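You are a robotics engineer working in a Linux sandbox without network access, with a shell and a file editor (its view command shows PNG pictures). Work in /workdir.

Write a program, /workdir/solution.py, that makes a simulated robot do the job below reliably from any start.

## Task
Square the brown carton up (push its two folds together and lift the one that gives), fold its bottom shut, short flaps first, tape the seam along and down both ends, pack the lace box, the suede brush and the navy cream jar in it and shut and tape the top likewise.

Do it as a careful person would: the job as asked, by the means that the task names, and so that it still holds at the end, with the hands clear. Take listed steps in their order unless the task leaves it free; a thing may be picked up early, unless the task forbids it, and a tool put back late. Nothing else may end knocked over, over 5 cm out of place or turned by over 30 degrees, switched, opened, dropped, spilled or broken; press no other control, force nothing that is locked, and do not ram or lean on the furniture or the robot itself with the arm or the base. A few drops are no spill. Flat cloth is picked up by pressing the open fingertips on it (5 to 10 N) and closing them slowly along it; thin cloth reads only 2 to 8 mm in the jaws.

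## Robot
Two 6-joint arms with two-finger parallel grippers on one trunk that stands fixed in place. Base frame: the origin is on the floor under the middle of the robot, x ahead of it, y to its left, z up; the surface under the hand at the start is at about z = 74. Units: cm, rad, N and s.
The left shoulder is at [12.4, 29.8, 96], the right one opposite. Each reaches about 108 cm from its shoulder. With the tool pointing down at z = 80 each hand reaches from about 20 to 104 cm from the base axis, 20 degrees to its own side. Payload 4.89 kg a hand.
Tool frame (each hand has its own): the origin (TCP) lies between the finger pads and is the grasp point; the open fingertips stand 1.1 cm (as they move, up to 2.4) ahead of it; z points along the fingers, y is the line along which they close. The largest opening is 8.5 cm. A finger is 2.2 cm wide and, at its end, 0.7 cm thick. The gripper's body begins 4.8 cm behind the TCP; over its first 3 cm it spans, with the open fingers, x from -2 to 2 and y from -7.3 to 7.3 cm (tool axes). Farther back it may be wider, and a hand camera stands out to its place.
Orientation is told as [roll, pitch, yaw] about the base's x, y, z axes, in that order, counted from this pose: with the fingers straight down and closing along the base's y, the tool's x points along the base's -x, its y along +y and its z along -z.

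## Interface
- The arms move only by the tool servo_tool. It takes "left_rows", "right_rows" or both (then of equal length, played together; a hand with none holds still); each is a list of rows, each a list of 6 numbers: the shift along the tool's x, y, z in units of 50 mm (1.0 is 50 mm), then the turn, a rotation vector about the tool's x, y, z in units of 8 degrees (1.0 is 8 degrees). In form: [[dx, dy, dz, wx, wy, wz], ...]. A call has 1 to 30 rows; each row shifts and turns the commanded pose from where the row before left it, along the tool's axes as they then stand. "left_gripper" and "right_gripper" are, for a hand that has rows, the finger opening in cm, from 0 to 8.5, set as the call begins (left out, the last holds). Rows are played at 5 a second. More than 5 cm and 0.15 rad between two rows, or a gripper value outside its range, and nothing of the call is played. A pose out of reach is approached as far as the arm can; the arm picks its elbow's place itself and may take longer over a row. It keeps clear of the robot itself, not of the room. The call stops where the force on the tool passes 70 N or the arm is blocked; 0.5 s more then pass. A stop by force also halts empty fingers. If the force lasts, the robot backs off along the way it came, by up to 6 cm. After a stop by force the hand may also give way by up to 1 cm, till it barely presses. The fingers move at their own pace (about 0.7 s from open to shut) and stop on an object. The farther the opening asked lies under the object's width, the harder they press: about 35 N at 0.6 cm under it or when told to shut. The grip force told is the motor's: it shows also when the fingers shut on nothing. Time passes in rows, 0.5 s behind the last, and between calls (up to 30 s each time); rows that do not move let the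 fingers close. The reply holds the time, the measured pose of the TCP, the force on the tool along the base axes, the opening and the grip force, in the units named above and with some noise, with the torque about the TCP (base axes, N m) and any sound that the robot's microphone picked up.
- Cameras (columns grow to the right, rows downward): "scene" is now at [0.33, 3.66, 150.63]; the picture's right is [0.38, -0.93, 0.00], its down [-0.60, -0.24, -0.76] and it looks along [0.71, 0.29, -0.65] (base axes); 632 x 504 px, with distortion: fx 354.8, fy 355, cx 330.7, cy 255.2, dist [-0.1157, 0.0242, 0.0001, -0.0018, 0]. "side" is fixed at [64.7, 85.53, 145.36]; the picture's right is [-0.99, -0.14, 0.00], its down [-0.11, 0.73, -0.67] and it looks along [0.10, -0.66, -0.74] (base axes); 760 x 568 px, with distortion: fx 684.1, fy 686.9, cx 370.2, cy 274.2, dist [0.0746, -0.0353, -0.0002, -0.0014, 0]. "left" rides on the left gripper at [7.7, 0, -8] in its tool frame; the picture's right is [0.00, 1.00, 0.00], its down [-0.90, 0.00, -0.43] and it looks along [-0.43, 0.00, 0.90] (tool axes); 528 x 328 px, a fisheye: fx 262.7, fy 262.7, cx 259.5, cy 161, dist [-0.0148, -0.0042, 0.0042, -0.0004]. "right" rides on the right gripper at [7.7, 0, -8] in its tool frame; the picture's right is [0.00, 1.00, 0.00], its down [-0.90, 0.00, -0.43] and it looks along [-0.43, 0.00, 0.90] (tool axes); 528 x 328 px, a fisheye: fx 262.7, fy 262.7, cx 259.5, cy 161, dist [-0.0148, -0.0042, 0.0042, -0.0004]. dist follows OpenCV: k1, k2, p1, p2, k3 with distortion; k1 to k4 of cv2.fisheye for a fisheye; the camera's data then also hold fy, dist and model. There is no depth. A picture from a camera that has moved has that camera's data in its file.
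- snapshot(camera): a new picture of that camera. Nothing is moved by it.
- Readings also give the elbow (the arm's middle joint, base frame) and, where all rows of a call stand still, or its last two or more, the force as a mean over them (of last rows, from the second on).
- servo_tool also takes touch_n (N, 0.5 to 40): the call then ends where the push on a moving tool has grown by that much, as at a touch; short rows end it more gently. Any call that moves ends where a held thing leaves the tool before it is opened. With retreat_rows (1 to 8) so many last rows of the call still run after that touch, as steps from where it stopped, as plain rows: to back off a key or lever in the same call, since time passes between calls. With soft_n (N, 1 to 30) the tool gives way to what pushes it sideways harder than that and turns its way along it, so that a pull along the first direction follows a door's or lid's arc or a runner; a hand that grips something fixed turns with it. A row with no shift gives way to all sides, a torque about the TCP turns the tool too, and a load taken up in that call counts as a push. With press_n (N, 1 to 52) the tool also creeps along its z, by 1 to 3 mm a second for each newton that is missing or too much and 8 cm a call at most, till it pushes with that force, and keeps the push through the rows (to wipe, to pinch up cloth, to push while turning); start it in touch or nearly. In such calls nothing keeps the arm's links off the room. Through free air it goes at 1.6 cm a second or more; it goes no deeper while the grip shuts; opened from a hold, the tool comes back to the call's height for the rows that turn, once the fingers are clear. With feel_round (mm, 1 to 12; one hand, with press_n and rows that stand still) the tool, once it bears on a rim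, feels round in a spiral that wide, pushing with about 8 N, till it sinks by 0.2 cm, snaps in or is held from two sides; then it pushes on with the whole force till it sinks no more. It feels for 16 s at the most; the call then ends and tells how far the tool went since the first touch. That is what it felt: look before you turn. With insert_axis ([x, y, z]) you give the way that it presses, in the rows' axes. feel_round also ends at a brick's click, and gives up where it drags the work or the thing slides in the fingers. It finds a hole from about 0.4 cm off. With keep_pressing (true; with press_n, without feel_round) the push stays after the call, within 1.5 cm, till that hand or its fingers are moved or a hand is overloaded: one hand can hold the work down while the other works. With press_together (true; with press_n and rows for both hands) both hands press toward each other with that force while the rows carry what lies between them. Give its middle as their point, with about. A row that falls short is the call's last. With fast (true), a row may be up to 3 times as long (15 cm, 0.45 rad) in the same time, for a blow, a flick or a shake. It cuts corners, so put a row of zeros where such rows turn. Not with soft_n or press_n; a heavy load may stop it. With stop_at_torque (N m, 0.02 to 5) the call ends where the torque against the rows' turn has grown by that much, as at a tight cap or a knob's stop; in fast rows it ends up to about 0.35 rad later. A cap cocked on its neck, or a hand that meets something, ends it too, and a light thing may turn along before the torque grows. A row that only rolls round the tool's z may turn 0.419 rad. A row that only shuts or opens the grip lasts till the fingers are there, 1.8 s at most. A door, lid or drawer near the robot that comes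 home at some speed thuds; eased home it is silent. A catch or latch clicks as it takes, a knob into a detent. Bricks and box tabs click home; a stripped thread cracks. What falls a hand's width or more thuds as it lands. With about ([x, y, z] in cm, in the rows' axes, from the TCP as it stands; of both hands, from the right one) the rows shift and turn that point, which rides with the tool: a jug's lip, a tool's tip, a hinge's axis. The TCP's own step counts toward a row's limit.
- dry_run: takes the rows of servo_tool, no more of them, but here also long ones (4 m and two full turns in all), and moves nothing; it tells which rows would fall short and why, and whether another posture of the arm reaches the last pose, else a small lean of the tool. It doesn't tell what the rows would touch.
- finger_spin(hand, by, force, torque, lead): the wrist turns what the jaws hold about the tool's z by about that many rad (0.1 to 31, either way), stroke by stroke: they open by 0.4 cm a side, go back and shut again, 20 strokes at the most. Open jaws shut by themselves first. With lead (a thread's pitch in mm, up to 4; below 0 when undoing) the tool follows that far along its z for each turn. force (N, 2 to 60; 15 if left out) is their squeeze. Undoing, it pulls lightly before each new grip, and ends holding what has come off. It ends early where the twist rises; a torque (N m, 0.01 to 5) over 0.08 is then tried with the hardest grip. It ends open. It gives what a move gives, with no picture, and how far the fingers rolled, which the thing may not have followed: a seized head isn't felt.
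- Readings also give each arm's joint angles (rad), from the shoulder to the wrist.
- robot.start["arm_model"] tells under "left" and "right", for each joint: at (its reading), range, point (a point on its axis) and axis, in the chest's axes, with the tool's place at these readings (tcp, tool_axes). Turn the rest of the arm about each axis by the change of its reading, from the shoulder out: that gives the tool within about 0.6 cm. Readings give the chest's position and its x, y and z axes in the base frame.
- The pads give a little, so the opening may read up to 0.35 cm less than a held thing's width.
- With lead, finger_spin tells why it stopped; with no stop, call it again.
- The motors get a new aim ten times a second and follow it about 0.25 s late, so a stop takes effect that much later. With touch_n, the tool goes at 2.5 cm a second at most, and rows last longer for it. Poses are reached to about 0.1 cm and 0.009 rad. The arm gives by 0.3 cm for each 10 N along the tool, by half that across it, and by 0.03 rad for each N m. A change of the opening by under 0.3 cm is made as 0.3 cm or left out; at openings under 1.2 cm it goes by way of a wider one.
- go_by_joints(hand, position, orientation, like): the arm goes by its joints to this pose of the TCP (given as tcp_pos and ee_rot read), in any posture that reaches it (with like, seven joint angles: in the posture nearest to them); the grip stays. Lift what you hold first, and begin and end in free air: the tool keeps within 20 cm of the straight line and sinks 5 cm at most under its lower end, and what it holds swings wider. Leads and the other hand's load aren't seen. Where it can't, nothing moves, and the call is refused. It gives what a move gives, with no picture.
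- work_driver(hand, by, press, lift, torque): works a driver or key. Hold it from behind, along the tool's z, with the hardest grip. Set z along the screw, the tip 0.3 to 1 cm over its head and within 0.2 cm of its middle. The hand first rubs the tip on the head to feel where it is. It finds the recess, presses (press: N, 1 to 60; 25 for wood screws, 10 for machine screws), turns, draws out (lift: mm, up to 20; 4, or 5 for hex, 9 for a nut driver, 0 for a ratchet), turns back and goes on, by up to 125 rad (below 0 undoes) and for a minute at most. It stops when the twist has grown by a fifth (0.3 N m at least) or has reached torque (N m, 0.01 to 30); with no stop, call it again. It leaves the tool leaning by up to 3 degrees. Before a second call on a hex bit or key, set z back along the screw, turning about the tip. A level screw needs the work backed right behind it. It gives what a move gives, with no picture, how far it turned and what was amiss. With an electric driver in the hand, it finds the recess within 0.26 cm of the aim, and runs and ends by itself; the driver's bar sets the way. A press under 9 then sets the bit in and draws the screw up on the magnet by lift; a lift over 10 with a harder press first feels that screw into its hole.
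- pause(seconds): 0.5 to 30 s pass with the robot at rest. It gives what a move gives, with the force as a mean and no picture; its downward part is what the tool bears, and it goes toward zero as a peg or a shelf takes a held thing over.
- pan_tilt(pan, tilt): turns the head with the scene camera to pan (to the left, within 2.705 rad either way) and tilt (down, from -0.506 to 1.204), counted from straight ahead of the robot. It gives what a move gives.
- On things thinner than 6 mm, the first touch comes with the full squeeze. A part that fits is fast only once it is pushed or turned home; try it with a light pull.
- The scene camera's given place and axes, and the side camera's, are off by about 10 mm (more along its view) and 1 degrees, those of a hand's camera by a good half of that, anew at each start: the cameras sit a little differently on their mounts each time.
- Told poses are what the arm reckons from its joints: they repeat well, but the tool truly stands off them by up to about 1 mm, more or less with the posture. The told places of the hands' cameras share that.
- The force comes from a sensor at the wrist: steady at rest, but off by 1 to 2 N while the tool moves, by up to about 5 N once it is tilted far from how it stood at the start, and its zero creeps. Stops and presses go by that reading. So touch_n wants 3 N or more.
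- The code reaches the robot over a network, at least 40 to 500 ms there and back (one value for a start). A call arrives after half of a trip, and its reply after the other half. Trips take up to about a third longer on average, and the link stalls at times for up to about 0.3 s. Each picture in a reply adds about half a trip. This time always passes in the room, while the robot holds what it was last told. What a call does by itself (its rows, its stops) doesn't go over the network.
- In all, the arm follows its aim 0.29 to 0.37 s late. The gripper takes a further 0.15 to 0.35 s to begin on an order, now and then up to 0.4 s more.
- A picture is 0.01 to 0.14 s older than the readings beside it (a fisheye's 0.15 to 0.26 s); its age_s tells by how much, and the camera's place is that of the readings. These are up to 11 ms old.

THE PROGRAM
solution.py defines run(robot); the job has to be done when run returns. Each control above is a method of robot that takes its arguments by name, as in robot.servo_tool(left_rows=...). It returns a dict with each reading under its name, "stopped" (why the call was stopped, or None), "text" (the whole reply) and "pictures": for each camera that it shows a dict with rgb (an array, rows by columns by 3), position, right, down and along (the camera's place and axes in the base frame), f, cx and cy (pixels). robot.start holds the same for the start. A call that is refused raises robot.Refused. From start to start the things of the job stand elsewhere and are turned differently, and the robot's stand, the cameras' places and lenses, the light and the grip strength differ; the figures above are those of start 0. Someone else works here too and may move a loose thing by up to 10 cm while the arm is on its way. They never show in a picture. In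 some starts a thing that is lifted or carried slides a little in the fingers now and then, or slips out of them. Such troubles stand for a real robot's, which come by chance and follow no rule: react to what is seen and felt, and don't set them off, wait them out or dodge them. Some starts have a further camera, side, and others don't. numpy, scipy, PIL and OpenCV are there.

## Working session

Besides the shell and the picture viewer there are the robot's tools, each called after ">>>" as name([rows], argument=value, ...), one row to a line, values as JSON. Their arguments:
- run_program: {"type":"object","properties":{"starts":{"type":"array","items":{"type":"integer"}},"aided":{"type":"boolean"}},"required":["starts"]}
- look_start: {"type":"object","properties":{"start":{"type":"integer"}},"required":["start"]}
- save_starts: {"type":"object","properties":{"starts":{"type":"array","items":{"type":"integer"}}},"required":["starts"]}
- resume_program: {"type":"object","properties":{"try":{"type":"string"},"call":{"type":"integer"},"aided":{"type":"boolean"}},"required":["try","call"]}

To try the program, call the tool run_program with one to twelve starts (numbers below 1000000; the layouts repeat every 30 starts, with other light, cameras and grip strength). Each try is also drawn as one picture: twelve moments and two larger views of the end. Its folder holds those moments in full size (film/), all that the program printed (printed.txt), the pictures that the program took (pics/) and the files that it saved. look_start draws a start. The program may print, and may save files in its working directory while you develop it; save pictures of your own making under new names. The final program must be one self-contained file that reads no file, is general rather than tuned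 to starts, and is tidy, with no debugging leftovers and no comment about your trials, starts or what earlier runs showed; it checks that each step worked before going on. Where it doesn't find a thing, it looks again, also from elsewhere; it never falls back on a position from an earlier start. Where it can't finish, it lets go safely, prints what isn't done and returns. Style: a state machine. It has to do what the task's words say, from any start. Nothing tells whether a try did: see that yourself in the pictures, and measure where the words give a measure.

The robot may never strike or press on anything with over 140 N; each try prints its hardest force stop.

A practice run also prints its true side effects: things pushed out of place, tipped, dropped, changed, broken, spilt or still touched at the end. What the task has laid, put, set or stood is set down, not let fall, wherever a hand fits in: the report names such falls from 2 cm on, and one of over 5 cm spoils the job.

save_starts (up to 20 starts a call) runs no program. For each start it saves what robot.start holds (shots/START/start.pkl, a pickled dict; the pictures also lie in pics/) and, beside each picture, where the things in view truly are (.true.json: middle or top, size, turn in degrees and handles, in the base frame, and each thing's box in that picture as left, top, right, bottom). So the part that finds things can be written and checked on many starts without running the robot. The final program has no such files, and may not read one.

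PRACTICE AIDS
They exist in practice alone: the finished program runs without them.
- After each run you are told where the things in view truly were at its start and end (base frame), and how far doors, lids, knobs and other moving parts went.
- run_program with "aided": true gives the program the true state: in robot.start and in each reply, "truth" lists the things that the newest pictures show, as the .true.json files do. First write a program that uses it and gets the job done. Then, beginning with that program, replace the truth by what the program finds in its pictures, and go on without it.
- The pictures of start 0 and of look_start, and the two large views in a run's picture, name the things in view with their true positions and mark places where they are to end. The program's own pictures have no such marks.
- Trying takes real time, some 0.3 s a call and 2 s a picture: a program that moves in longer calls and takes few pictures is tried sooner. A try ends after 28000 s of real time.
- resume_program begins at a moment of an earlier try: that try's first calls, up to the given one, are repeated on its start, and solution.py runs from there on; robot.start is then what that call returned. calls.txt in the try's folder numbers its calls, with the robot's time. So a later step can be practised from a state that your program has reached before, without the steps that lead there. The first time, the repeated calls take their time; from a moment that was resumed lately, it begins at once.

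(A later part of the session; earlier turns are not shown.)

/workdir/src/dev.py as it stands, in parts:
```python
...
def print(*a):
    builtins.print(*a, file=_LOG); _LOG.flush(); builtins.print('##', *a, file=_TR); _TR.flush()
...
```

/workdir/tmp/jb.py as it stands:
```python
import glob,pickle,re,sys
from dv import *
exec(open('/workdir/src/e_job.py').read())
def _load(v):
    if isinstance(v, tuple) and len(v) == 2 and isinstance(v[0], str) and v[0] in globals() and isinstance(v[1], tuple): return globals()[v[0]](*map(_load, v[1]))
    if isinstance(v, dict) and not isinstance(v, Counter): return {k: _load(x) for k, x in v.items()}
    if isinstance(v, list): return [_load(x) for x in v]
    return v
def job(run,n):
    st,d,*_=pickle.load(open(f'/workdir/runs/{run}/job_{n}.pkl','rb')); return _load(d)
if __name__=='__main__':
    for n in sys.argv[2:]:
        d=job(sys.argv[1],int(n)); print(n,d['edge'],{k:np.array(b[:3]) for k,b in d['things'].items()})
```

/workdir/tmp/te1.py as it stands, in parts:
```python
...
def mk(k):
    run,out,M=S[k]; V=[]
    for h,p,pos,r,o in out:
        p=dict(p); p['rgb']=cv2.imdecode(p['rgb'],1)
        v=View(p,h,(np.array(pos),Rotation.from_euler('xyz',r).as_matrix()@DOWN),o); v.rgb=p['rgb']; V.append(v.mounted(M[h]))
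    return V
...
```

```bash
cd /workdir && sed -n 1,520p src/e_job.py
```

```text
# ---------------------------------------------------------------- the job

Grasp = namedtuple('Grasp', 'hand spin tilt opening')
PARKED = {'left': (vec(46, 52, 106), DOWN), 'right': (vec(46, -32, 106), DOWN)}
HOLDING = pointing(20, 25) @ rot(EZ, 10)
FOLDING = rot(EY, -15) @ rot(EX, -35) @ rot(EZ, -90) @ DOWN


class Job:
    """What is known of the bench, and one method for each state; each returns the next state."""

    def __init__(self, robot):
        self.rig = Rig(robot, self.obstacles)
        self.mounts = {hand: np.zeros(6) for hand in SIDE}
        self.furniture = [region(48, 140, -80, 90, 14), region(93, 140, -80, 90, 32), region(-50, 140, 84, 120, 120)]
        self.edge = self.station = self.carton = self.stance = self.view = self.latest = None
        self.things, self.lies, self.fallen = {}, {}, set()
        self.gun_home = self.gun_view = self.gun_slide = None
        self.holding_flaps, self.gun_away, self.taped, self.unloaded = False, False, False, None
        self.end = 'bottom'
        self.packed, self.settled, self.postponed = set(), set(), set()
        self.done = set()
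        self.visits = Counter()

    # ------------------------------------------------------------ what is where

    def obstacles(self, *without):
        blocks = self.furniture + ([] if self.carton is None or 'carton' in without else [self.carton])
        without += tuple(hold.name for hold in self.rig.held.values() if hold)
        for name, block in self.things.items():
            if name not in without:
                blocks = blocks + (gun_blocks(block) if name == GUN else [block])
        return blocks

    def inside(self, block):
        return self.stance == 'top open' and self.carton.distance(block.at(z=5)) < 0

    def contents(self):
        return [name for name in ITEMS if self.inside(self.things[name])]

    def ready_to_pack(self):
        """Whether the open carton stands at the work place."""
        return self.stance == 'top open' and math.dist(self.carton[:2], self.station) < 4

    def base(self, block):
        """How thick the card is that an item lies on."""
        return 0.6 if self.inside(block) else 1.2 * (self.stance == 'flat' and block.gap(self.carton) < -0.5)

    def headroom(self, block):
        """How far a hand has to rise from an item before it can travel."""
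        return 21 if self.inside(block) else 5.5 + 2 * (block.height > 5)

    def around(self, name):
        """What a hand has to keep clear of at a thing."""
        if name == GUN:  # it may have fallen on the cloth
            return [other for other in self.obstacles(GUN) if other is not self.furniture[CLOTH]]
        if self.inside(self.things[name]):
            return self.obstacles('carton', name) + walls(self.carton)
        return self.obstacles(name)

    def set_carton(self, stance, x, y, yaw=0.0):
        self.stance, self.carton = stance, Block(x, y, yaw, *STANCES[stance][:3])

    def picture(self, hand):
        self.latest = self.rig.picture(hand).mounted(self.mounts[hand])
        return self.latest

    def look(self, hand, target, distance, bearing=0, slant=0, spins=range(0, 360, 30)):
        """A picture of the target from as near the wished direction as the arm safely gets."""
        rig = self.rig
        wish = rot(rot(EZ, bearing) @ EY, slant) @ EZ
        ways = [(0, 0)] + list(itertools.product((10, 20, 30, 42, 55), range(0, 360, 30)))
        options = [(viewpoint(target, distance, lean, toward, spin), rot(rot(EZ, toward) @ EY, lean) @ EZ)
                   for lean, toward in ways for spin in spins]
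        q = joints(hand, [pose for pose, _ in options], 1.0)
        effort = np.linalg.norm((q - joints(hand, [rig.aim[hand]], None)) * (1, 1, 1, 1, 1, 0.4), axis=1)
        cost = effort + 5 * np.array([np.linalg.norm(direction - wish) for _, direction in options])
        for index in np.argsort(np.nan_to_num(cost, nan=1e3))[:np.isfinite(cost).sum()]:
            pose, direction = options[index]
            sight = target + np.linspace(3, distance, 12)[:, None] * direction
            hidden = self.carton is not None and self.carton.distance(target) > 1 > self.carton.distance(sight).min()
            if not hidden and q[index, 3] < 0.5 and rig.clearance(hand, q[index, None], hand_balls(8.5))[0] > 3:
                rig.travel(hand, pose, 8.5)
                return self.picture(hand)
        if distance < 40:
            return self.look(hand, target, distance + 6, bearing, slant, spins)
        raise Trouble(f'the {hand} camera has no view of {target.round()}')

    def sight_carton(self, *stances):
        """Looks for the carton in one of the stances and notes where it is."""
        last = self.carton
        for bearing, slant, distance in ((180, 0, 28), (150, 25, 30), (210, 25, 36)):
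            distance += 8 * (stances[0] == 'flat')
            view = self.look('left', last.at(z=STANCES[stances[0]][2]), distance, bearing, slant,
                             last.yaw + vec(-20, 0, 20, 160, 200))
            area, yaws = last._replace(length=26, width=26), last.yaw + np.arange(-36, 37, 6)
            fits = {stance: locate([view], carton_shape(stance), area, yaws, 1.4) for stance in stances}
            stance, fit = max(fits.items(), key=lambda pair: pair[1].support)
            unmoved = stance == self.stance and math.dist(fit[:2], last[:2]) < 1 and abs(fit.yaw - last.yaw) < 4
            if fit.support > (0.4 if unmoved and slant else 0.6):  # bent flaps spoil a part of the outline
                self.set_carton(stance, *fit[:3])
                self.view = view
                return self.carton
        raise Trouble(f'the carton is not seen {stances[0]}')

    def recognise(self, name, views, area):
        """Notes where a thing is, and how it lies, if the views show it within the area."""
        def plausible(fit):  # the instruction card shows cartons that are shaped like the brush, but on white paper
            at_card = name == 'suede brush' and fit.support > 0 and fit.x > self.edge + 33
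            return not (at_card and darker_than_ground(views, Block(*fit[:3], *BRUSH[0].size)))

        lies, taken = [GUN_LIE] if name == GUN else ITEMS[name].lies[:1], []
        if name in ITEMS and (name in self.fallen or area is self.carton):
            lies, taken = ITEMS[name].lies, [self.things[other] for other in earlier_items(name)]
        elif name in self.fallen:
            lies = [UPRIGHT, OVERTURNED, ON_EDGE]
        fits = [(locate(views, lie.shape, area, lie.yaws, taken=taken, plausible=plausible), lie) for lie in lies]
        fit, lie = max(fits, key=lambda pair: pair[0].support - pair[1].least_support)
        if fit.support > lie.least_support:
            self.things[name], self.lies[name] = Block(*fit[:3], *lie.size), lie
        return bool(fit.support > lie.least_support)

    def bench(self, name):
        """The part of the table where a thing may lie."""
        if name == GUN:
            return region(self.edge - 10, self.edge + 52, -45 if name in self.fallen else 35, 90)
        return region(self.edge - 3, self.edge + 44, -25, 60)

    def find(self, name):
        """Looks closely at a thing: where it was last, then from other sides, then all over the table."""
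        def look_into_carton(bearing, slant):
            view = self.look('left', self.carton.at(z=self.carton.height), 21, bearing, slant / 2.5)
            return self.recognise(name, [view], self.carton)

        def look_at(target, *way):
            hand = 'right' if target[1] < -8 and not self.holding_flaps else 'left'
            if not self.holding_flaps:
                self.park(OTHER[hand])
            return self.look(hand, target, *way)

        def seen_closely(bearing, slant, again=True):
            last = self.things[name]
            if self.inside(last):
                return look_into_carton(bearing, slant)
            target = last.at(-4 * (name == GUN), 0, last.height)
            distance, size = (32, 50) if name == GUN else (25, 28)
            view = look_at(target, distance, bearing, slant)
            if not self.recognise(name, [view], Block(*target[:2], 0, size, size, 0)):
                return False
            now = self.things[name]
            centred = math.dist(target[:2], now.at(-4 * (name == GUN))[:2]) < 4
            return centred or not again or seen_closely(180, 0, False)

        if name in self.things and any(seen_closely(*way) for way in ((180, 0), (120, 25), (240, 25))):
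            return self.things[name]
        if name in ITEMS and self.stance == 'top open' and look_into_carton(180, 0):
            return self.things[name]
        for x, y in ((12, 0), (30, 5), (30, 35), (15, 58), (35, 65), (20, -22)):
            view = look_at(vec(self.edge + x, y, TABLE), 36)
            if self.recognise(name, [view], self.bench(name)) and seen_closely(180, 0):
                return self.things[name]
        raise Trouble(f'the {name} is not found')

    def park(self, hand):
        if np.linalg.norm(self.rig.pose(hand)[0] - PARKED[hand][0]) > 3:
            self.rig.travel(hand, PARKED[hand], 8.5)

    # ------------------------------------------------------------ finding everything

    def survey(self):
        """Finds the bench and the things on it, and the true places of the cameras from the flat carton."""
        stops = {'left': (((76, 34), 42, 20, 180, 0), ((80, 52), 38, 10, 180, -90),
                          ((80, 22), 38, 8, 180, -165), ((84, 10), 34, 15, 170, 100)),
                 'right': (((78, 16), 40, 25, 215, 20), ((78, 16), 38, 15, 230, -120), ((78, 20), 38, 20, 240, 110))}
        views, fits, again = {}, {}, self.visits['survey'] - 1
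        for hand in ('right', 'left'):
            self.park(OTHER[hand])
            views[hand] = []
            for target, distance, slant, bearing, spin in stops[hand]:
                pose = viewpoint(vec(*target, TABLE), distance + 2 * again, slant + 4 * again, bearing, spin)
                self.rig.travel(hand, pose)
                views[hand].append(self.rig.picture(hand))
            shape = carton_shape('flat')
            rough = locate(views[hand], shape, region(58, 102, 8, 50), range(-45, 46, 5), 1.6)
            self.mounts[hand] = np.zeros(6)
            fits[hand] = refine(views[hand], shape, np.array(rough[:3]), (2, 1.2, 0.7, 0.5), self.mounts[hand])
            if fits[hand].support < 0.65:
                raise Trouble(f'the {hand} camera does not show the flat carton')
        mat_side, mat = mat_corner(views['left'] + views['right'])
        self.edge = table_edge(views['left'] + views['right'], mat_side)
        self.furniture = surroundings(self.edge, mat)
        self.set_carton('flat', *fits['left'][:3])
        for name in (*ITEMS, GUN):
            if not self.recognise(name, views['left'], self.bench(name)):
                self.find(name)
        self.station = work_place(self.edge, mat)
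        return 'align'

    def review(self):
        """Looks for all items again after a hand has met something where the table seemed to be free."""
        for name in ITEMS:
            self.find(name)
        self.park('right')
        return 'align'

    # ------------------------------------------------------------ making room

    def way_to_berth(self, flat):
        """The steps that take the flat carton square to the table's edge, where both arms reach its folds."""
        x, gun = self.edge + 4.5, gun_blocks(self.things[GUN])

        def way_to(y):
            return [flat._replace(x=flat.x + (x - flat.x) * k, y=flat.y + (y - flat.y) * k, yaw=flat.yaw * (1 - k))
                    for k in np.linspace(0.125, 1, 8)]

        def room(way, blocks):
            """The gap to the blocks at the end of a way, less by what the way comes nearer to them."""
            gaps = np.minimum([[step.gap(block) for block in blocks] for step in (flat, *way)], 1)
            return gaps[-1].min() + (gaps.min(0) - gaps[[0, -1]].min(0)).min()

        def merit(y):
            way, fingers = way_to(y), region(x - 4, x + 4, y + 20, y + 23.5)
            return (room(way, [self.things[name] for name in ITEMS]) + 3 * min(room(way, gun), *map(fingers.gap, gun))
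                    - 0.05 * abs(y - self.station[1] - 3))

        return way_to(max(np.arange(20, 42, 0.5), key=merit))

    def align(self):
        """Draws the flat carton to its berth under the fingertips of both hands."""
        rig = self.rig
        flat = self.sight_carton('flat')
        way = self.way_to_berth(flat)
        goal = way[-1]
        if abs(goal.x - flat.x) < 1.5 and abs(goal.y - flat.y) < 2.5 and abs(flat.yaw) < 3:
            return 'gather'
        for name, block in self.things.items():
            if name in ITEMS and min(step.gap(block) for step in way) < min(0.3, flat.gap(block) - 0.2):
                self.find(name)
                if not (self.relocate(name, way) or self.pull(name, way)):
                    raise Trouble(f'there is no way to move the {name} out of the way')
                self.park('right')
                return 'align'
        touch = {'left': ((-1.5, 12, 1.1), rot(EY, -10) @ DOWN),
                 'right': ((-1.5, -13, 1.3), rot(EZ, 40) @ rot(EY, -30) @ DOWN)}

        def tips(block, height):
            return {hand: shifted(fingertip(block.at(*at), axes), 0, 0, height) for hand, (at, axes) in touch.items()}

        for hand, pose in tips(flat, 6).items():
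            rig.travel(hand, pose, 0)
        rig.move(**tips(flat, 0.5), rest=3)
        for hand in SIDE:
            rig.press(hand, -EZ, 6, 1.6, rig.force(hand))
        depth = {hand: rig.aim[hand][0][2] - pose[0][2] for hand, pose in tips(flat, 0).items()}
        lag = 0.6 * unit(goal.at() - flat.at() + 1e-3)
        drawn = {hand: shifted(pose, *lag[:2], depth[hand]) for hand, pose in tips(goal, 0).items()}
        rig.move(**drawn, step=1.2, rest=2)
        self.carton = goal
        rig.move(**tips(goal, 7))
        self.park('right')
        return 'align'

    def way_in(self, block, pose):
        """The poses that lead to an item: along the fingers or, into the carton, straight down."""
        if self.inside(block):
            return [shifted(pose, 0, 0, up) for up in (self.headroom(block), 15, 11, 8, 5, 2.5, 0)]
        return [backed(pose, back) for back in (7, 3, 0)]

    def grasps(self, block, hands, tilts, blocks, margin=0.0, wrist=0.0):
        """The ways to take or leave an item that are in reach and clear of the blocks, best first."""
        options, found = list(itertools.product(range(0, 360, 15 if block.length < 5 else 180), tilts)), []
        poses = [on_item(block, spin, tilt, self.base(block)) for spin, tilt in options]
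        ways = [self.way_in(block, pose) + [shifted(pose, 0, 0, 5.5)] for pose in poses]
        for hand, play in itertools.product(hands, (2.8, 1.4, 0.9)[:2 + self.inside(block)]):
            gaps, heights = (self.rig.clearances(hand, ways, block.width + play, solids, 0.5 + margin)
                             for solids in (blocks, [TABLETOP]))
            for index in np.flatnonzero(np.minimum(gaps - margin / 2, heights) > 0.2):
                grasp = Grasp(hand, *options[index], block.width + play)
                twist = abs(joints(hand, [poses[index]])[0, 5] - wrist)
                askew = abs(wrap(grasp.spin, 90)) / 15 * (block.length > block.width)
                room = min(play, 2 * gaps[index]) + min(gaps[index], 2)
                if askew < play:
                    found.append((abs(grasp.tilt) / 20 + 0.3 * twist + askew + 0.5 * (hand == 'right') - room, grasp))
        return [grasp for _, grasp in sorted(found)]

    def packing_grasps(self, name, block, margin=0.0):
        """The ways to take an item when its turn comes, with the open carton standing by."""
        carton = self.carton if self.ready_to_pack() else Block(*self.station, 0.0, *STANCES['top open'][:3])
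        gone = earlier_items(name) if self.stance == 'flat' else ()
        blocks = self.obstacles('carton', name, *gone) + [carton._replace(length=19.5, width=26.5)]
        blocks = self.around(name) if self.inside(block) else blocks
        return self.grasps(block, ['left'], [ITEMS[name].tilt], blocks, margin, math.radians(ITEMS[name].spin))

    def work_zones(self):
        """The parts of the table that the carton and the hands at it will take up."""
        x, y = self.station
        zones = [region(x - 30, x + 11.5, y - 19.5, y + 25)]
        if self.stance == 'flat':
            zones += [region(x - 30, self.carton.x + 7.5, min(self.carton.y - 26.5, y - 22), y), self.carton]
        return zones

    def hinders(self, block, margin=0.0):
        return any(block.gap(zone) <= margin for zone in self.work_zones())

    def well_placed(self, name, block, margin=0.0):
        """Whether an item is out of the way of the work on the carton and can be taken for packing."""
        return not self.hinders(block, margin) and bool(self.packing_grasps(name, block, margin))

    def handy(self, block, blocks):
        """Whether the packing hand can take an item without leaning far."""
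        return bool(self.grasps(block, ['left'], range(-30, 31, 10), blocks, 0.6))

    def relocate(self, name, reserved=()):
        """Carries an item to a free place beside or behind the carton. Tells whether there is a way."""
        block, blocks = self.things[name], self.obstacles(name) + list(reserved)
        ways = {}
        for grasp in self.grasps(block, SIDE, range(-55, 36, 5), self.around(name)):
            ways.setdefault((grasp.hand, grasp.tilt), grasp)
        yaws = range(0, 180 if block.length > block.width else 1, 30)
        spots = [block._replace(x=x, y=y, yaw=yaw) for x in self.edge + np.arange(7, 37, 1.5) for y in range(-10, 50, 2)
                 for yaw in yaws if ways and math.dist((x, y), SHOULDER[:2]) < 94]
        spots.sort(key=lambda spot: math.dist(spot[:2], block[:2]) + math.dist(spot[:2], SHOULDER[:2]))
        for for_good, spot in itertools.product((True, False)[:1 + bool(reserved)], spots):
            if (all(spot.gap(other) > (3.2 if other.height < 5 else 2) for other in blocks)
                    and (not for_good or self.well_placed(name, spot, 0.8))):
                for grasp in ways.values():
                    for there in self.grasps(spot, [grasp.hand], [grasp.tilt], blocks):
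                        self.packed.discard(name)
                        self.pick(name, grasp)
                        self.put(there.hand, on_item(spot, there.spin, there.tilt, 0), there.opening)
                        self.things[name] = spot
                        return True
        return False

    def pull_ends(self, name, blocks):
        """The places that a thing can be slid to, those where it can be taken first."""
        block = self.things[name]
        goal = (self.gun_home if name == GUN else self.slot(name) if self.inside(block) else SHOULDER)[:2]
        ends = []
        for length, bearing in itertools.product((10, 6, 3, 1.5), range(0, 360, 20)):
            trail = [block._replace(x=block.x + k * length * cos(bearing), y=block.y + k * length * sin(bearing))
                     for k in (0.3, 0.55, 0.8, 1)]
            end = trail[-1]
            if end.x > self.edge + 5 and all(part.gap(other) > min(0.3, block.gap(other) - 0.1)
                                             for part in trail for other in blocks):
                stuck = name == GUN or not self.handy(end, blocks)
                off = math.dist(end[:2], goal)
                if not stuck or off < math.dist(block[:2], goal) - 1.5:
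                    ends.append((stuck, off, end))
        return [end for _, _, end in sorted(ends)]

    def pull(self, name, reserved=()):
        """Slides a thing under the shut fingers toward a place where it can be taken. Tells whether there is a way."""
        rig, block = self.rig, self.things[name]
        blocks, spare = self.around(name), (block.length - block.width) / 2
        outward = math.degrees(math.atan2(block.y - SHOULDER[1], block.x - SHOULDER[0]))
        starts = [fingertip(block.at(along, 0, self.base(block) + block.height),
                            pointing(outward + swerve, dip) @ rot(EZ, spin))
                  for along in ((3,) if name == GUN else (0, spare, -spare))
                  for swerve in sorted(range(-150, 181, 30), key=abs)
                  for dip in (60, 70, 80, 50, 40, 32, 22) for spin in (0, 14, -14, 90, -90, 180)]
        rises = np.linspace(0, self.headroom(block) - 2, 7)
        gaps = rig.clearances('left', [[shifted(start, 0, 0, up) for up in rises] for start in starts], 0, blocks, 0.4)
        starts = [start for start, gap in zip(starts, gaps) if gap > 0.4]
        ends = self.pull_ends(name, blocks) if starts else []
        for end in [end for end in ends if all(end.gap(other) > 0.5 for other in reserved)]:
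            shift = end.at() - block.at()
            ways = [[shifted(start, *shift / 2)] + [shifted(start, *shift[:2], up) for up in rises] for start in starts]
            for index in np.flatnonzero(rig.clearances('left', ways, 0, blocks + [TABLETOP], 0.4) > 0.4):
                start = starts[index]
                self.park('right')
                rig.travel('left', shifted(start, 0, 0, rises[-1]), 0)
                zero = rig.feel('left')
                rig.move(left=shifted(start, 0, 0, -1.5), step=0.5, touch_n=4)
                rig.feel('left')
                rig.press('left', -EZ, 9 if name == GUN else 4.5, 1.5, zero)
                rig.move(left=shifted(rig.aim['left'], *shift), step=0.8, rest=2)
                self.things[name] = end
                rig.move(left=ways[index][-1], step=2)
                rig.grip('left', 8.5)
                return True
        return False

    def gather(self):
        """Moves the items that lie in the way, or too far off to be packed past the standing carton."""
        def draw_nearer(name):
            return not self.handy(self.things[name], self.around(name)) and self.pull(name)

        def clear_away(name):
            zones = self.work_zones()
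            return self.hinders(self.things[name]) and (self.relocate(name, zones) or self.pull(name, zones))

        misplaced = [name for name in ITEMS if not self.well_placed(name, self.things[name])]
        misplaced.sort(key=lambda name: self.things[name].x)
        for action, name in itertools.product((self.relocate, draw_nearer, clear_away), misplaced):
            if self.well_placed(name, self.find(name)) or action(name):
                self.park('right')
                self.find(name)
                return 'gather'
        for name in misplaced:  # one that is merely far off is fetched once the others are packed
            if self.hinders(self.things[name]):
                raise Trouble(f'there is no way to move the {name}')
        return 'square'

    # ------------------------------------------------------------ taking and putting

    def pick(self, name, grasp):
        """Takes an item and lifts it clear."""
        rig, hand, block = self.rig, grasp.hand, self.things[name]
        self.park(OTHER[hand])
        pose, headroom = on_item(block, grasp.spin, grasp.tilt, self.base(block)), self.headroom(block)
        rig.travel(hand, self.way_in(block, pose)[0], grasp.opening)
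        if refine([self.picture(hand)], self.lies[name].shape, np.array(block[:3]), (0.8,)).support < 0.4:
            raise Trouble(f'the {name} is no longer where it was')
        blocked = rig.move(**{hand: pose}, step=0.5, touch_n=10)
        if blocked:  # perhaps by a neighbour, which narrower fingers pass
            rig.move(**{hand: backed(rig.aim[hand], 2)})
            rig.grip(hand, block.width + 0.9)
            blocked = rig.move(**{hand: pose}, step=0.5, touch_n=10)
        if blocked:
            pose = shifted(rig.aim[hand], 0, 0, 0.5)
            if name not in self.fallen:  # one that has fallen may lie on top of something
                raise Trouble(f'the fingers meet something beside the {name}')
            rig.move(**{hand: pose})
        rig.grip(hand, min(block.width, block.height) - 1.2)
        if min(abs(rig.opening(hand) - size) for size in (block.width, block.height)) > 0.75:
            rig.grip(hand, grasp.opening)
            raise Trouble(f'the {name} is not in the fingers')
        self.note_hold(name, hand, pose, grasp.opening, headroom)
        rig.move(**{hand: shifted(pose, 0, 0, headroom)}, step=1.5)

    def note_hold(self, name, hand, pose, opening, headroom):
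        block = self.things[name]
        if name == GUN:
            balls = GUN_BALLS * (1, self.gun_side(), 1, 1)
        else:
            balls = [(x * (block.length - block.width) / 2, 0, self.base(block) + block.height / 2,
                      max(block.width, block.height) / 2 + 0.2) for x in (-1, 0, 1)]
        balls = np.array([(*(block.at(*middle) - pose[0]) @ pose[1], radius) for *middle, radius in balls])
        self.rig.held[hand] = Hold(name, self.rig.opening(hand), balls, pose, opening, headroom)

    def put(self, hand, pose, opening, headroom=5.5, slack=1.6):
        """Lowers a held thing till it stands, lets go and draws the hand back."""
        rig = self.rig
        rig.travel(hand, shifted(pose, 0, 0, headroom))
        rig.move(**{hand: shifted(pose, 0, 0, -1.5)}, step=0.5, touch_n=5)
        if rig.pose(hand)[0][2] > pose[0][2] + slack:
            raise Trouble(f'the {rig.held[hand].name} meets something on its way down')
        rig.held[hand] = None
        rig.grip(hand, opening)
        rig.move(**{hand: shifted(pose, 0, 0, headroom)}, step=2)

    def put_back(self, hand):
        _, _, _, pose, opening, headroom = self.rig.held[hand]
        if pose is None:  # the gun, held for taping
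            self.rig.travel(hand, shifted(self.on_gun(self.gun_home, vec(0, 0, 0)), 0, 0, 7))
            self.watch_gun()
            pose, self.things[GUN] = self.on_gun(self.gun_home, vec(0, 0, 0)), self.gun_home
        self.put(hand, pose, opening, headroom, math.inf)

    # ------------------------------------------------------------ squaring and turning the carton

    def square(self):
        """Pushes the two folds together, lifts the one that gives and bends the walls past upright."""
        rig = self.rig
        flat = self.sight_carton(*dict.fromkeys((self.stance, 'flat')))
        if self.stance == 'squared':
            self.done.add('square the carton up')
            return 'stand'
        if abs(flat.x - self.edge - 4.5) > 2 or abs(flat.yaw) > 4:
            return 'align'

        def room_beside_gun(along, opening):
            way = [two_fingers('left', flat.at(along, 21.15, height), 0, opening) for height in (0.15, 1.5, 3, 5)]
            return min(0.5, rig.clearances('left', [way], opening, gun_blocks(self.things[GUN]), 0)[0])

        along, opening = max(((0, 6), (-1.2, 6), (-1.6, 4)), key=lambda way: room_beside_gun(*way))
        stop, fold = flat.at(along, 20.45, 0.15), flat.at(0, -20.45, 0.9)

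        def at_folds(height, left=0.7, right=-0.9):
            return {'left': two_fingers('left', stop + (0, left, height), 0, opening),
                    'right': one_jaw(fold + (0, right, height), 25)}

        rig.travel('left', at_folds(7)['left'], opening)
        rig.travel('right', at_folds(7)['right'], 8.5)
        if rig.move(**at_folds(1.5), touch_n=12):
            raise Trouble('a hand meets something beside the folds', 'review')
        rig.move(**at_folds(0), step=0.5, rest=3)
        zero = rig.force('right')
        rig.move(**at_folds(0, -0.3, 0.7), step=0.5, rest=3)
        if (zero - rig.force('right'))[1] < 3:
            raise Trouble('the folds are not between the fingers')
        slide = stop[1] - 12 - self.station[1]

        def raised(angle):
            part = float(np.clip((angle - 30) / 50, 0, 1))
            shift = vec(0, -slide * part, 0)
            return (two_fingers('left', stop + shift + (0, -0.3, 1.1 * part), 34 * part, opening),
                    one_jaw(fold + shift + (0, 16.9 - 16.2 * cos(angle), 15.3 * sin(angle)), 25 + angle / 4.5))

        def bent(angle, deeper=0.0):
            hinge = vec(flat.x, self.station[1] - 12, TABLE + 0.3)
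            return shifted(on_corner(hinge, angle, 90 - angle / 2, min(30, angle / 2 - 32)), 0, 0, -deeper)

        left, right = map(list, zip(*map(raised, range(5, 101, 5))))
        self.set_carton('squared', flat.x, self.station[1])
        rig.move(left=left, right=right + [bent(102)], step=1, turn=4, rest=3)
        with suppress(Trouble):  # walls that give way under the hand only bend further, as they are meant to
            rig.press('right', -EZ, 16, 1.4, zero)
        deeper = (bent(102)[0] - rig.aim['right'][0])[2]
        rig.move(left=[shifted(rig.aim['left'], 0, 3, 1.5), shifted(rig.aim['left'], -6, 16, 20)])
        rig.move(right=[bent(angle, deeper * (127 - angle) / 25) for angle in (108, 114, 119, 124)], step=1.5)
        rig.move(right=[bent(angle) for angle in range(127, 151, 4)], step=0.4, touch_n=15)
        rig.move(right=[bent(angle) for angle in range(132, 91, -5)], step=1.5)
        rig.move(right=[shifted(rig.aim['right'], 0, -2, 1.5), shifted(rig.aim['right'], -3, -10, 6)], step=1.5)
        return 'square'

    def move_carton(self, after, x, y):
```

```bash
cd /workdir && cat tmp/dg.py; cat tmp/te1.py | head -60; cat ed.py
```

```text
# degraded-picture replay: R=run prefixes, G=list of (gain, cast, blur, noise)
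import sys,os; sys.path.insert(0,'tmp')
from jb import *
rng=np.random.default_rng(0)
def degrade(rgb,gain,cast,blur,noise):
    x=rgb.astype(np.float32)
    if blur: x=cv2.GaussianBlur(x,(0,0),blur)
    x=x*gain*np.exp(vec(cast,0,-cast))+rng.normal(0,1,x.shape)*noise
    return np.clip(x,0,255).astype(np.uint8)
def view(s,M,g=None):
    p=dict(s['pic']); p['rgb']=cv2.imdecode(p['rgb'],1)
    if g: p['rgb']=degrade(p['rgb'],*g)
    v=View(p,s['hand'],(np.array(s['p']),Rotation.from_euler('xyz',s['rot']).as_matrix()@DOWN),s['o']); v.rgb=p['rgb']
    return v.mounted(M[s['hand']])
def tape(views,carton):
    top=carton.height
    parts = [('seam', views, [carton.at(x, y, top) for x in (-0.9, 0.9) for y in np.arange(-11.5, 11.6, 0.5)])]
    parts += [(hand + ' end', [v], [carton.at(0, 12.3 * side, top - down) for down in np.arange(0.5, 3.6, 0.25)]) for (hand, side), v in zip(SIDE.items(), views[1:])]
    parts += [('bare',views,[carton.at(x, y, top) for x in (-5.5, 5.5) for y in np.arange(-11.5, 11.6, 0.5)])]
    return [np.mean(np.max([np.prod(v.sample(v.likeness('orange'), np.array(P)), axis=0) for v in sights],axis=0)>0.35) for _,sights,P in parts]
if __name__=='__main__':
  GS=eval(os.environ['G'])
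  for run in os.environ['R'].split(','):
    run=sorted(glob.glob('/workdir/runs/'+run))[-1]; name=run.split('/')[-1]; M=mounts(run); R=raw(run)
    TRACE={int(l.split()[0]):l for l in open(run+'/trace.txt') if l[0].isdigit()}
    ns=sorted(int(f.split('_')[-1][:-4]) for f in glob.glob(run+'/job_*.pkl'))
    base=np.median([cv2.imdecode(s['pic']['rgb'],1)[:200,90:-90,1].mean() for s in R if s['hand']=='left'])
    G=[(g[0]/base,*g[1:]) for g in GS]; res={}
    def add(key,f0,fs):
        if min(f.support for f in fs)<float(os.environ.get('LOW',0)): print('      low',key,s['n'],np.array(f0),np.array([f.support for f in fs]))
        res.setdefault(key,[]).append([[f0.support,0]]+[[f.support,math.dist(f[:2],f0[:2])] for f in fs])
    for i,s in enumerate(R):
        if s['hand']!='left' or s['state']=='survey': continue
        d=job(name,max(n for n in ns if n<s['n'])); v=view(s,M); W=[view(s,M,g) for g in G]; who=s['who']+TRACE.get(s['n']-1,'')
        if 'sight_carton' in who:
            last=d['carton']; st=d['stance']
            if st=='bottom shut' and s['state']=='long_flaps': continue
            area, yaws = last._replace(length=26, width=26), last.yaw + np.arange(-36, 37, 6)
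            f0=locate([v],carton_shape(st),area,yaws,1.4); add(st,f0,[locate([w],carton_shape(st),area,yaws,1.4) for w in W])
            if s['state']=='inspect' and i+2<len(R):
                c=Block(*f0[:3],*STANCES[st][:3]); print('   tape',st,*[np.array(tape([view(x,M,g) for x in R[i:i+3]],c)) for g in [None]+G])
            if st=='top open':
                for nm in d['packed']:
                    fits=[max((locate([w],l.shape,last,l.yaws,taken=[d['things'][o] for o in earlier_items(nm)]) for l in ITEMS[nm].lies[:1]),key=lambda f:f.support) for w in [v]+W]
                    add('in '+nm,fits[0],fits[1:])
        else:
            for nm,b in d['things'].items():
                lie=GUN_LIE if nm==GUN else ITEMS[nm].lies[0]
                if nm in d['packed'] or np.linalg.norm(v.project(b.at(z=3)[None])[0]-(264,130))>110: continue
                f0=refine([v],lie.shape,np.array(b[:3]))
                if f0.support<0.6: continue
                if 'look' in who: add(nm,f0,[locate([w],lie.shape,Block(*b[:2],0,28,28,0),lie.yaws) for w in W])
                else: add('near '+nm,f0,[refine([w],lie.shape,np.array(f0[:3]),(0.8,)) for w in W])
    print(name,'base',int(base))
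    for k,r in res.items():
        r=np.array(r); print('   %-22s'%k,len(r),' | '.join('%.2f %.1f'%(r[:,j,0].min(),r[:,j,1].max()) for j in range(r.shape[1])))
from dv import *
import os
S=pickle.load(open('tmp/surveys.pkl','rb'))
def mk(k):
    run,out,M=S[k]; V=[]
    for h,p,pos,r,o in out:
        p=dict(p); p['rgb']=cv2.imdecode(p['rgb'],1)
        v=View(p,h,(np.array(pos),Rotation.from_euler('xyz',r).as_matrix()@DOWN),o); v.rgb=p['rgb']; V.append(v.mounted(M[h]))
    return V
def per_view(views):
    xs, ys = np.arange(48, 78, 0.1), np.arange(-35, 48, 0.5)
    points = np.stack(np.broadcast_arrays(xs[:, None], ys, TABLE), axis=-1)
    out=[]
    for view in views:
        light, seen = view.sample(view.light, points)
        tinted, _ = view.sample(np.linalg.norm(view.colour, axis=-1), points)
        out.append((light.astype(np.float32),seen,tinted.astype(np.float32)))
    return out
if __name__=='__main__':
    C={}
    for k in sorted(S):
        V=mk(k); C[k]=per_view(V)
        e,c=table_edge(V)
        print(k,k%30,'%.1f %.1f'%(e,c),'mat',mat_edge(V,e))
    pickle.dump(C,open('tmp/te_cache.pkl','wb'))
A,B,C,D,J=('/workdir/src/'+n+'.py' for n in ('a_geometry','b_robot','c_vision','d_things','e_job'))
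def sub(f,a,b):
    s=open(f).read(); assert s.count(a)==1,(f,a,s.count(a)); open(f,'w').write(s.replace(a,b))
def between(f,a,b,new):
    s=open(f).read(); assert s.count(a)==1,(f,a,s.count(a)); i=s.index(a); j=s.index(b,i) if b else len(s); open(f,'w').write(s[:i]+new+s[j:])
```

```bash
cd /workdir && cat > tmp/wb.py <<'EOF'
import sys; sys.path.insert(0,'tmp')
from te1 import *
def greys(v,start):
    rgb=cv2.GaussianBlur(v.rgb.astype(np.float32),(0,0),0.7)
    r,g,b=np.log(rgb+4).transpose(2,0,1); colour=np.dstack([r-g,b-g])
    plain=(v.seen>0)&(rgb.min(-1)>40)&(rgb.max(-1)<250)
    grey=np.array(start,float)
    for t in (0.2,0.12,0.08):
        near=plain&(np.linalg.norm(colour-grey,axis=-1)<t)
        grey=np.median(colour[near],axis=0) if near.sum()>500 else grey
    return grey,near.sum()
rows=[]
for k in sorted(S):
    V=mk(k)
    for h in ('left','right'):
        G=np.array([greys(v,(0,0))[0] for v in V if v.hand==h])
        rows.append((k,h,*np.median(G,0),*np.ptp(G,axis=0),np.median([v.rgb[:200,90:-90,1].mean() for v in V if v.hand==h])))
a=np.array([r[2:] for r in rows])
print(np.percentile(a,[0,2,10,50,90,98,100],axis=0).round(3))
for r in sorted(rows,key=lambda r:-(r[2]-r[3]))[:8]+sorted(rows,key=lambda r:(r[2]-r[3]))[:8]+sorted(rows,key=lambda r:-max(r[4:6]))[:8]: print(r[:2],np.round(r[2:],3))
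EOF
PYTHONPATH=.:$PYTHONPATH python3 tmp/wb.py
```

```text
[[ -0.07  -0.15   0.     0.    79.9 ]
 [ -0.03  -0.11   0.     0.01  91.69]
 [ -0.01  -0.08   0.01   0.01 100.75]
 [  0.03  -0.03   0.01   0.01 116.24]
 [  0.08   0.01   0.02   0.02 131.77]
 [  0.11   0.03   0.02   0.03 147.47]
 [  0.16   0.04   0.03   0.03 203.18]]
(145, 'left') [ 0.16 -0.15  0.01  0.02 94.41]
(134, 'right') [  0.14  -0.11   0.01   0.01 125.92]
(140, 'left') [  0.13  -0.11   0.02   0.03 118.9 ]
(0, 'left') [  0.1   -0.12   0.01   0.01 109.94]
(25, 'left') [  0.11  -0.1    0.01   0.02 114.63]
(159, 'left') [  0.09  -0.12   0.01   0.02 131.49]
(167, 'left') [  0.09  -0.11   0.01   0.01 118.09]
(32, 'left') [  0.11  -0.07   0.02   0.02 109.03]
(142, 'left') [ -0.07   0.03   0.02   0.02 104.49]
(142, 'right') [ -0.04   0.04   0.02   0.02 108.31]
(164, 'right') [-0.02  0.04  0.02  0.01 98.43]
(164, 'left') [ -0.01   0.04   0.02   0.01 115.98]
(2, 'right') [ -0.02   0.03   0.01   0.01 125.33]
(23, 'right') [ -0.02   0.03   0.01   0.01 127.83]
(13, 'left') [ -0.04   0.     0.03   0.03 118.11]
(174, 'right') [-0.02  0.03  0.02  0.02 97.3 ]
(13, 'left') [ -0.04   0.     0.03   0.03 118.11]
(20, 'left') [  0.01  -0.01   0.03   0.03 129.14]
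(172, 'left') [  0.03   0.     0.01   0.03 126.58]
(50, 'left') [ -0.03   0.01   0.02   0.03 118.19]
(132, 'left') [ -0.     0.01   0.01   0.03 107.93]
(140, 'left') [  0.13  -0.11   0.02   0.03 118.9 ]
(174, 'right') [-0.02  0.03  0.02  0.02 97.3 ]
(5, 'right') [  0.01   0.02   0.01   0.02 117.9 ]
```

```bash
cd /workdir && cat > tmp/wb2.py <<'EOF'
import sys; sys.path.insert(0,'tmp')
from te1 import *
from PIL import Image
ims=[]
for k in (145,142,147,144):
    if k not in S: continue
    V=mk(k)
    ims.append(np.hstack([np.where(v.seen[...,None]>0,v.rgb,v.rgb) for v in (V[0],V[3],V[5])]))
Image.fromarray(np.vstack(ims)).save('tmp/wb.png')
EOF
PYTHONPATH=.:$PYTHONPATH python3 tmp/wb2.py; sed -n 1,212p src/b_robot.py
```

```text
# ---------------------------------------------------------------- robot

# A thing in the fingers: the opening on it, balls that fill it (in the tool's axes) and where it belongs.
Hold = namedtuple('Hold', 'name width balls pose opening headroom')


class Rig:
    """The robot's controls in terms of poses, and travel that keeps clear of known things."""

    def __init__(self, robot, obstacles):
        self.robot = robot
        self.obstacles = obstacles
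        self.reply = robot.start
        self.aim = {hand: self.pose(hand) for hand in SIDE}
        self.held = dict.fromkeys(SIDE)
        self.heard = set()

    def pose(self, hand):
        turn = Rotation.from_euler('xyz', self.reply[hand + '_ee_rot']).as_matrix()
        return np.array(self.reply[hand + '_tcp_pos'], float), turn @ DOWN

    def force(self, hand):
        return np.array(self.reply[hand + '_contact_force'], float)

    def opening(self, hand):
        return self.reply[hand + '_opening']

    def lost(self, hand):
        hold, stop = self.held[hand], self.reply['stopped'] or ''
        return bool(hold) and (self.opening(hand) < hold.width - 0.5 or f'({hand} hand): the held thing left' in stop)

    def sync(self, *hands):
        """Counts further moves from where the hands are."""
        for hand in hands:
            self.aim[hand] = self.pose(hand)

    def play(self, paths, grip=None, **options):
        """Runs the hands through lists of poses. Tells whether a touch that was asked for ended it."""
        count = max(map(len, paths.values()))
        for first in range(0, count, 30):
            call = {hand + '_gripper': float(opening) for hand, opening in (grip or {}).items()}
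            for hand, path in paths.items():
                rows = call[hand + '_rows'] = []
                for index in range(first, min(count, first + 30)):
                    (p, axes), goal = self.aim[hand], path[min(index, len(path) - 1)]
                    turn = Rotation.from_matrix(axes.T @ goal[1]).as_rotvec(degrees=True)
                    rows.append(np.r_[axes.T @ (goal[0] - p) / 5, turn / 8].tolist())
                    self.aim[hand] = goal
            try:
                self.reply = self.robot.servo_tool(**call, **options)
            except self.robot.Refused as refusal:
                self.sync(*paths)
                raise Trouble(f'a move was refused: {refusal}')
            text, stop = self.reply['text'], self.reply['stopped']
            self.heard.update(line for line in text.split('\n') if 'heard' in line)
            for hand in filter(self.lost, paths):
                raise Trouble(f'the {self.held[hand].name} has slipped out of the fingers')
            if stop or 'as far as the arm can' in text:
                self.sync(*paths)
                if stop and 'held thing left' in stop:  # only card that the open fingers were pressing on
                    row = first + int(re.search(r'\d+', stop)[0])
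                    remaining = {hand: path[row:] or path[-1:] for hand, path in paths.items()}
                    return self.move(**remaining, grip=grip, **options)
                if stop and 'touch_n' in options:
                    return True
                raise Trouble(f'a move ended early: {stop or "out of reach"}')
        return False

    def move(self, left=None, right=None, step=4.0, turn=7.5, rest=0, grip=None, **options):
        """Takes each hand along straight lines through one pose or a list of them, both in step."""
        goals = {hand: [self.aim[hand]] + (goal if isinstance(goal, list) else [goal])
                 for hand, goal in (('left', left), ('right', right)) if goal is not None}
        paths = {hand: [] for hand in goals}
        for leg in range(1, max(map(len, goals.values()))):
            legs = {}
            for hand, way in goals.items():
                (p0, r0), (p1, r1) = (way[min(index, len(way) - 1)] for index in (leg - 1, leg))
                legs[hand] = p0, r0, p1 - p0, Rotation.from_matrix(r1 @ r0.T).as_rotvec()
            rows = max(1, *(math.ceil(max(np.linalg.norm(shift) / step, np.linalg.norm(np.degrees(spin)) / turn))
                            for _, _, shift, spin in legs.values()))
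            for hand, (p0, r0, shift, spin) in legs.items():
                paths[hand] += [(p0 + shift * part, cv2.Rodrigues(spin * part)[0] @ r0)
                                for part in np.arange(1, rows + 1) / rows]
        return self.play({hand: path + path[-1:] * rest for hand, path in paths.items()}, grip, **options)

    def grip(self, hand, opening):
        self.play({hand: [self.aim[hand]]}, {hand: opening})

    def feel(self, hand):
        """The force on a hand at rest."""
        self.play({hand: [self.aim[hand]] * 3})
        return self.force(hand)

    def press(self, hand, direction, force, reach, zero):
        """Moves a hand along a direction till it pushes with about that force, or with all that its grip bears."""
        hold, gone, step = self.held[hand], 0.0, 0.0
        give = 0.04 + 0.1 * bool(hold) * (1 - (direction @ self.aim[hand][1][:, 2]) ** 2)
        while gone < reach:
            missing = force - (zero - self.force(hand)) @ direction
            prised = hold and self.opening(hand) > hold.width + 0.15
            if abs(missing) < 0.2 * force or (prised and 0 < missing < 0.55 * force):
                return
            if missing * step < 0:
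                give *= 0.6
            step = float(np.clip(missing * give, -0.8, 0.8))
            self.move(**{hand: shifted(self.aim[hand], *(step * direction))}, rest=3)
            gone += abs(step)
        raise Trouble(f'the {hand} hand does not find the surface that it should press on')

    def balls(self, hand, opening=None):
        balls = hand_balls(self.opening(hand) if opening is None else opening)
        return np.vstack([balls, self.held[hand].balls]) if self.held[hand] else balls

    def clearance(self, hand, q, balls, blocks=None):
        """For each row of joint angles, how far the arm stays off the blocks (or else off everything known)."""
        centres, radii = arm_balls(hand, q, balls)
        gaps = [block.distance(centres) for block in (self.obstacles() if blocks is None else blocks)]
        if blocks is None:
            other = OTHER[hand]
            theirs, sizes = arm_balls(other, joints(other, [self.aim[other]], None), self.balls(other))
            apart = np.linalg.norm(centres[:, :, None] - theirs[0], axis=-1) - sizes
            gaps += [centres[..., 2] - TABLE, apart.min(-1) - 1]
        return (np.min(gaps, axis=0) - radii).min(-1)

    def clearances(self, hand, ways, opening, blocks, spare):
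        """For equally long lists of poses, how far the empty arm stays off the blocks; -inf out of reach."""
        q = joints(hand, [pose for way in ways for pose in way], spare).reshape(len(ways), -1, 6)
        gaps, reached = np.full(len(ways), -np.inf), ~np.isnan(q).any((1, 2))
        if reached.any():
            along = self.clearance(hand, q[reached].reshape(-1, 6), hand_balls(opening), blocks)
            gaps[reached] = along.reshape(reached.sum(), -1).min(1)
        return gaps

    def route(self, hand, goal, balls):
        """Rows of joint angles along a short, clear way to the goal."""
        start, end = joints(hand, [self.aim[hand]], None)[0], joints(hand, [goal], 0)[0]
        if np.isnan(end).any():
            raise Trouble(f'the {hand} hand cannot reach {goal[0].round()}')
        ends = self.clearance(hand, np.array([start, end]), balls)
        weight = vec(70, 70, 50, 25, 25, 25)

        def lengths(way):
            return np.r_[0, np.cumsum(np.linalg.norm(np.diff(way, axis=0) * weight, axis=1) + 1e-6)]

        def above(pose, q):
            lifts = (0, 9), (0, 14), (0, 18), (3, 18), (10, 21), (6, 24)
            lifted = joints(hand, [shifted(pose, -back, 0, up) for back, up in lifts])
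            raised = [q + (0, -lift, fold, 0, 0, 0) for lift, fold in ((0.08, 0), (0.18, 0), (0.3, 0.1), (0.45, 0.45))]
            return raised + list(lifted[~np.isnan(lifted).any(1)])

        firsts, lasts = above(self.aim[hand], start), above(goal, end)
        detours = np.random.default_rng(0).normal((0, -0.3, 0.3, 0, 0, 0), (0.35, 0.2, 0.3, 0.2, 0.2, 0.5), (60, 6))
        ways = [[start, end]] + [[start, first, last, end] for first in firsts for last in lasts]
        ways += [[start, firsts[0], start + (end - start) * part + detour, lasts[0], end]
                 for detour in detours for part in (0.1, 0.5)]
        if self.held[hand]:  # a load may have to rise far, out from behind something
            ways += [[start, first, firsts[-1], last, end] for first in firsts for last in lasts]
        best, best_margin = None, -math.inf
        for way in sorted(map(np.array, ways), key=lambda way: lengths(way)[-1]):
            if way[:, 2].min() < min(0.3, start[2], end[2]) or way[:, 2].max() > 2.7 or np.abs(way[:, 5]).max() > 3.06:
                continue
            marks = lengths(way)
            gone = np.linspace(0, marks[-1], int(marks[-1] / 1.5) + 2)
            q = np.column_stack([np.interp(gone, marks, column) for column in way.T])
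            wanted = np.minimum(3.0, np.minimum(ends[0] + 0.15 * gone, ends[1] + 0.15 * gone[::-1]) - 0.3)
            gaps = self.clearance(hand, q, balls)
            margin = (gaps - wanted).min()
            if self.held[hand]:  # a load is not swung back over the table's edge
                x = links(hand, q)[0][:, 0]
                margin = min(margin, (x.min() - min(x[0], x[-1]) + 2) / 20)
            if margin > best_margin and (margin > -1 or gaps.min() > 0.5):
                best, best_margin = q, margin
            if margin >= 0:
                break
        if best is None:
            raise Trouble(f'the {hand} hand finds no clear way to {goal[0].round()}')
        return best

    def travel(self, hand, goal, opening=None):
        """Takes a hand through free air to the goal."""
        self.sync(hand)
        widest = max(self.opening(hand), opening or 0)
        tcp, axes, _ = links(hand, self.route(hand, goal, self.balls(hand, widest)))
        step = 3.0 if self.held[hand] else 4.5
        turns = Rotation.from_matrix(axes[1:] @ axes[:-1].transpose(0, 2, 1)).magnitude()
        effort = np.r_[0, np.cumsum(np.maximum(np.linalg.norm(np.diff(tcp, axis=0), axis=1) / step, turns / 0.14))]
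        keep = [0]
        for index in range(1, len(effort) - 1):
            if effort[index + 1] - effort[keep[-1]] > 1:
                keep.append(index)
        path = [(tcp[index], axes[index]) for index in keep[1:]] + [goal]
        self.move(**{hand: path}, step=4.8, turn=8.3, rest=1, grip=None if opening is None else {hand: opening})
        self.sync(hand)

    def picture(self, hand):
        return View(self.robot.snapshot(camera=hand)['pictures'][hand], hand, self.pose(hand), self.opening(hand))


CAMERA_AT = vec(7.7, 0, -8)
CAMERA_AXES = rot(EY, -25.5) @ rot(EZ, 90)


def viewpoint(target, distance, slant, bearing, spin):
    """The pose from which the hand's camera sees the target clear of the fingers.

    The camera stands off by `slant` from the vertical toward `bearing`; at spin 0 it is on the robot's side.
    """
    lean = rot(rot(EZ, bearing) @ EY, slant)
    axes = lean @ rot(EZ, spin) @ DOWN @ rot(EY, 17)
    return target + distance * lean @ EZ - axes @ CAMERA_AT, axes
```

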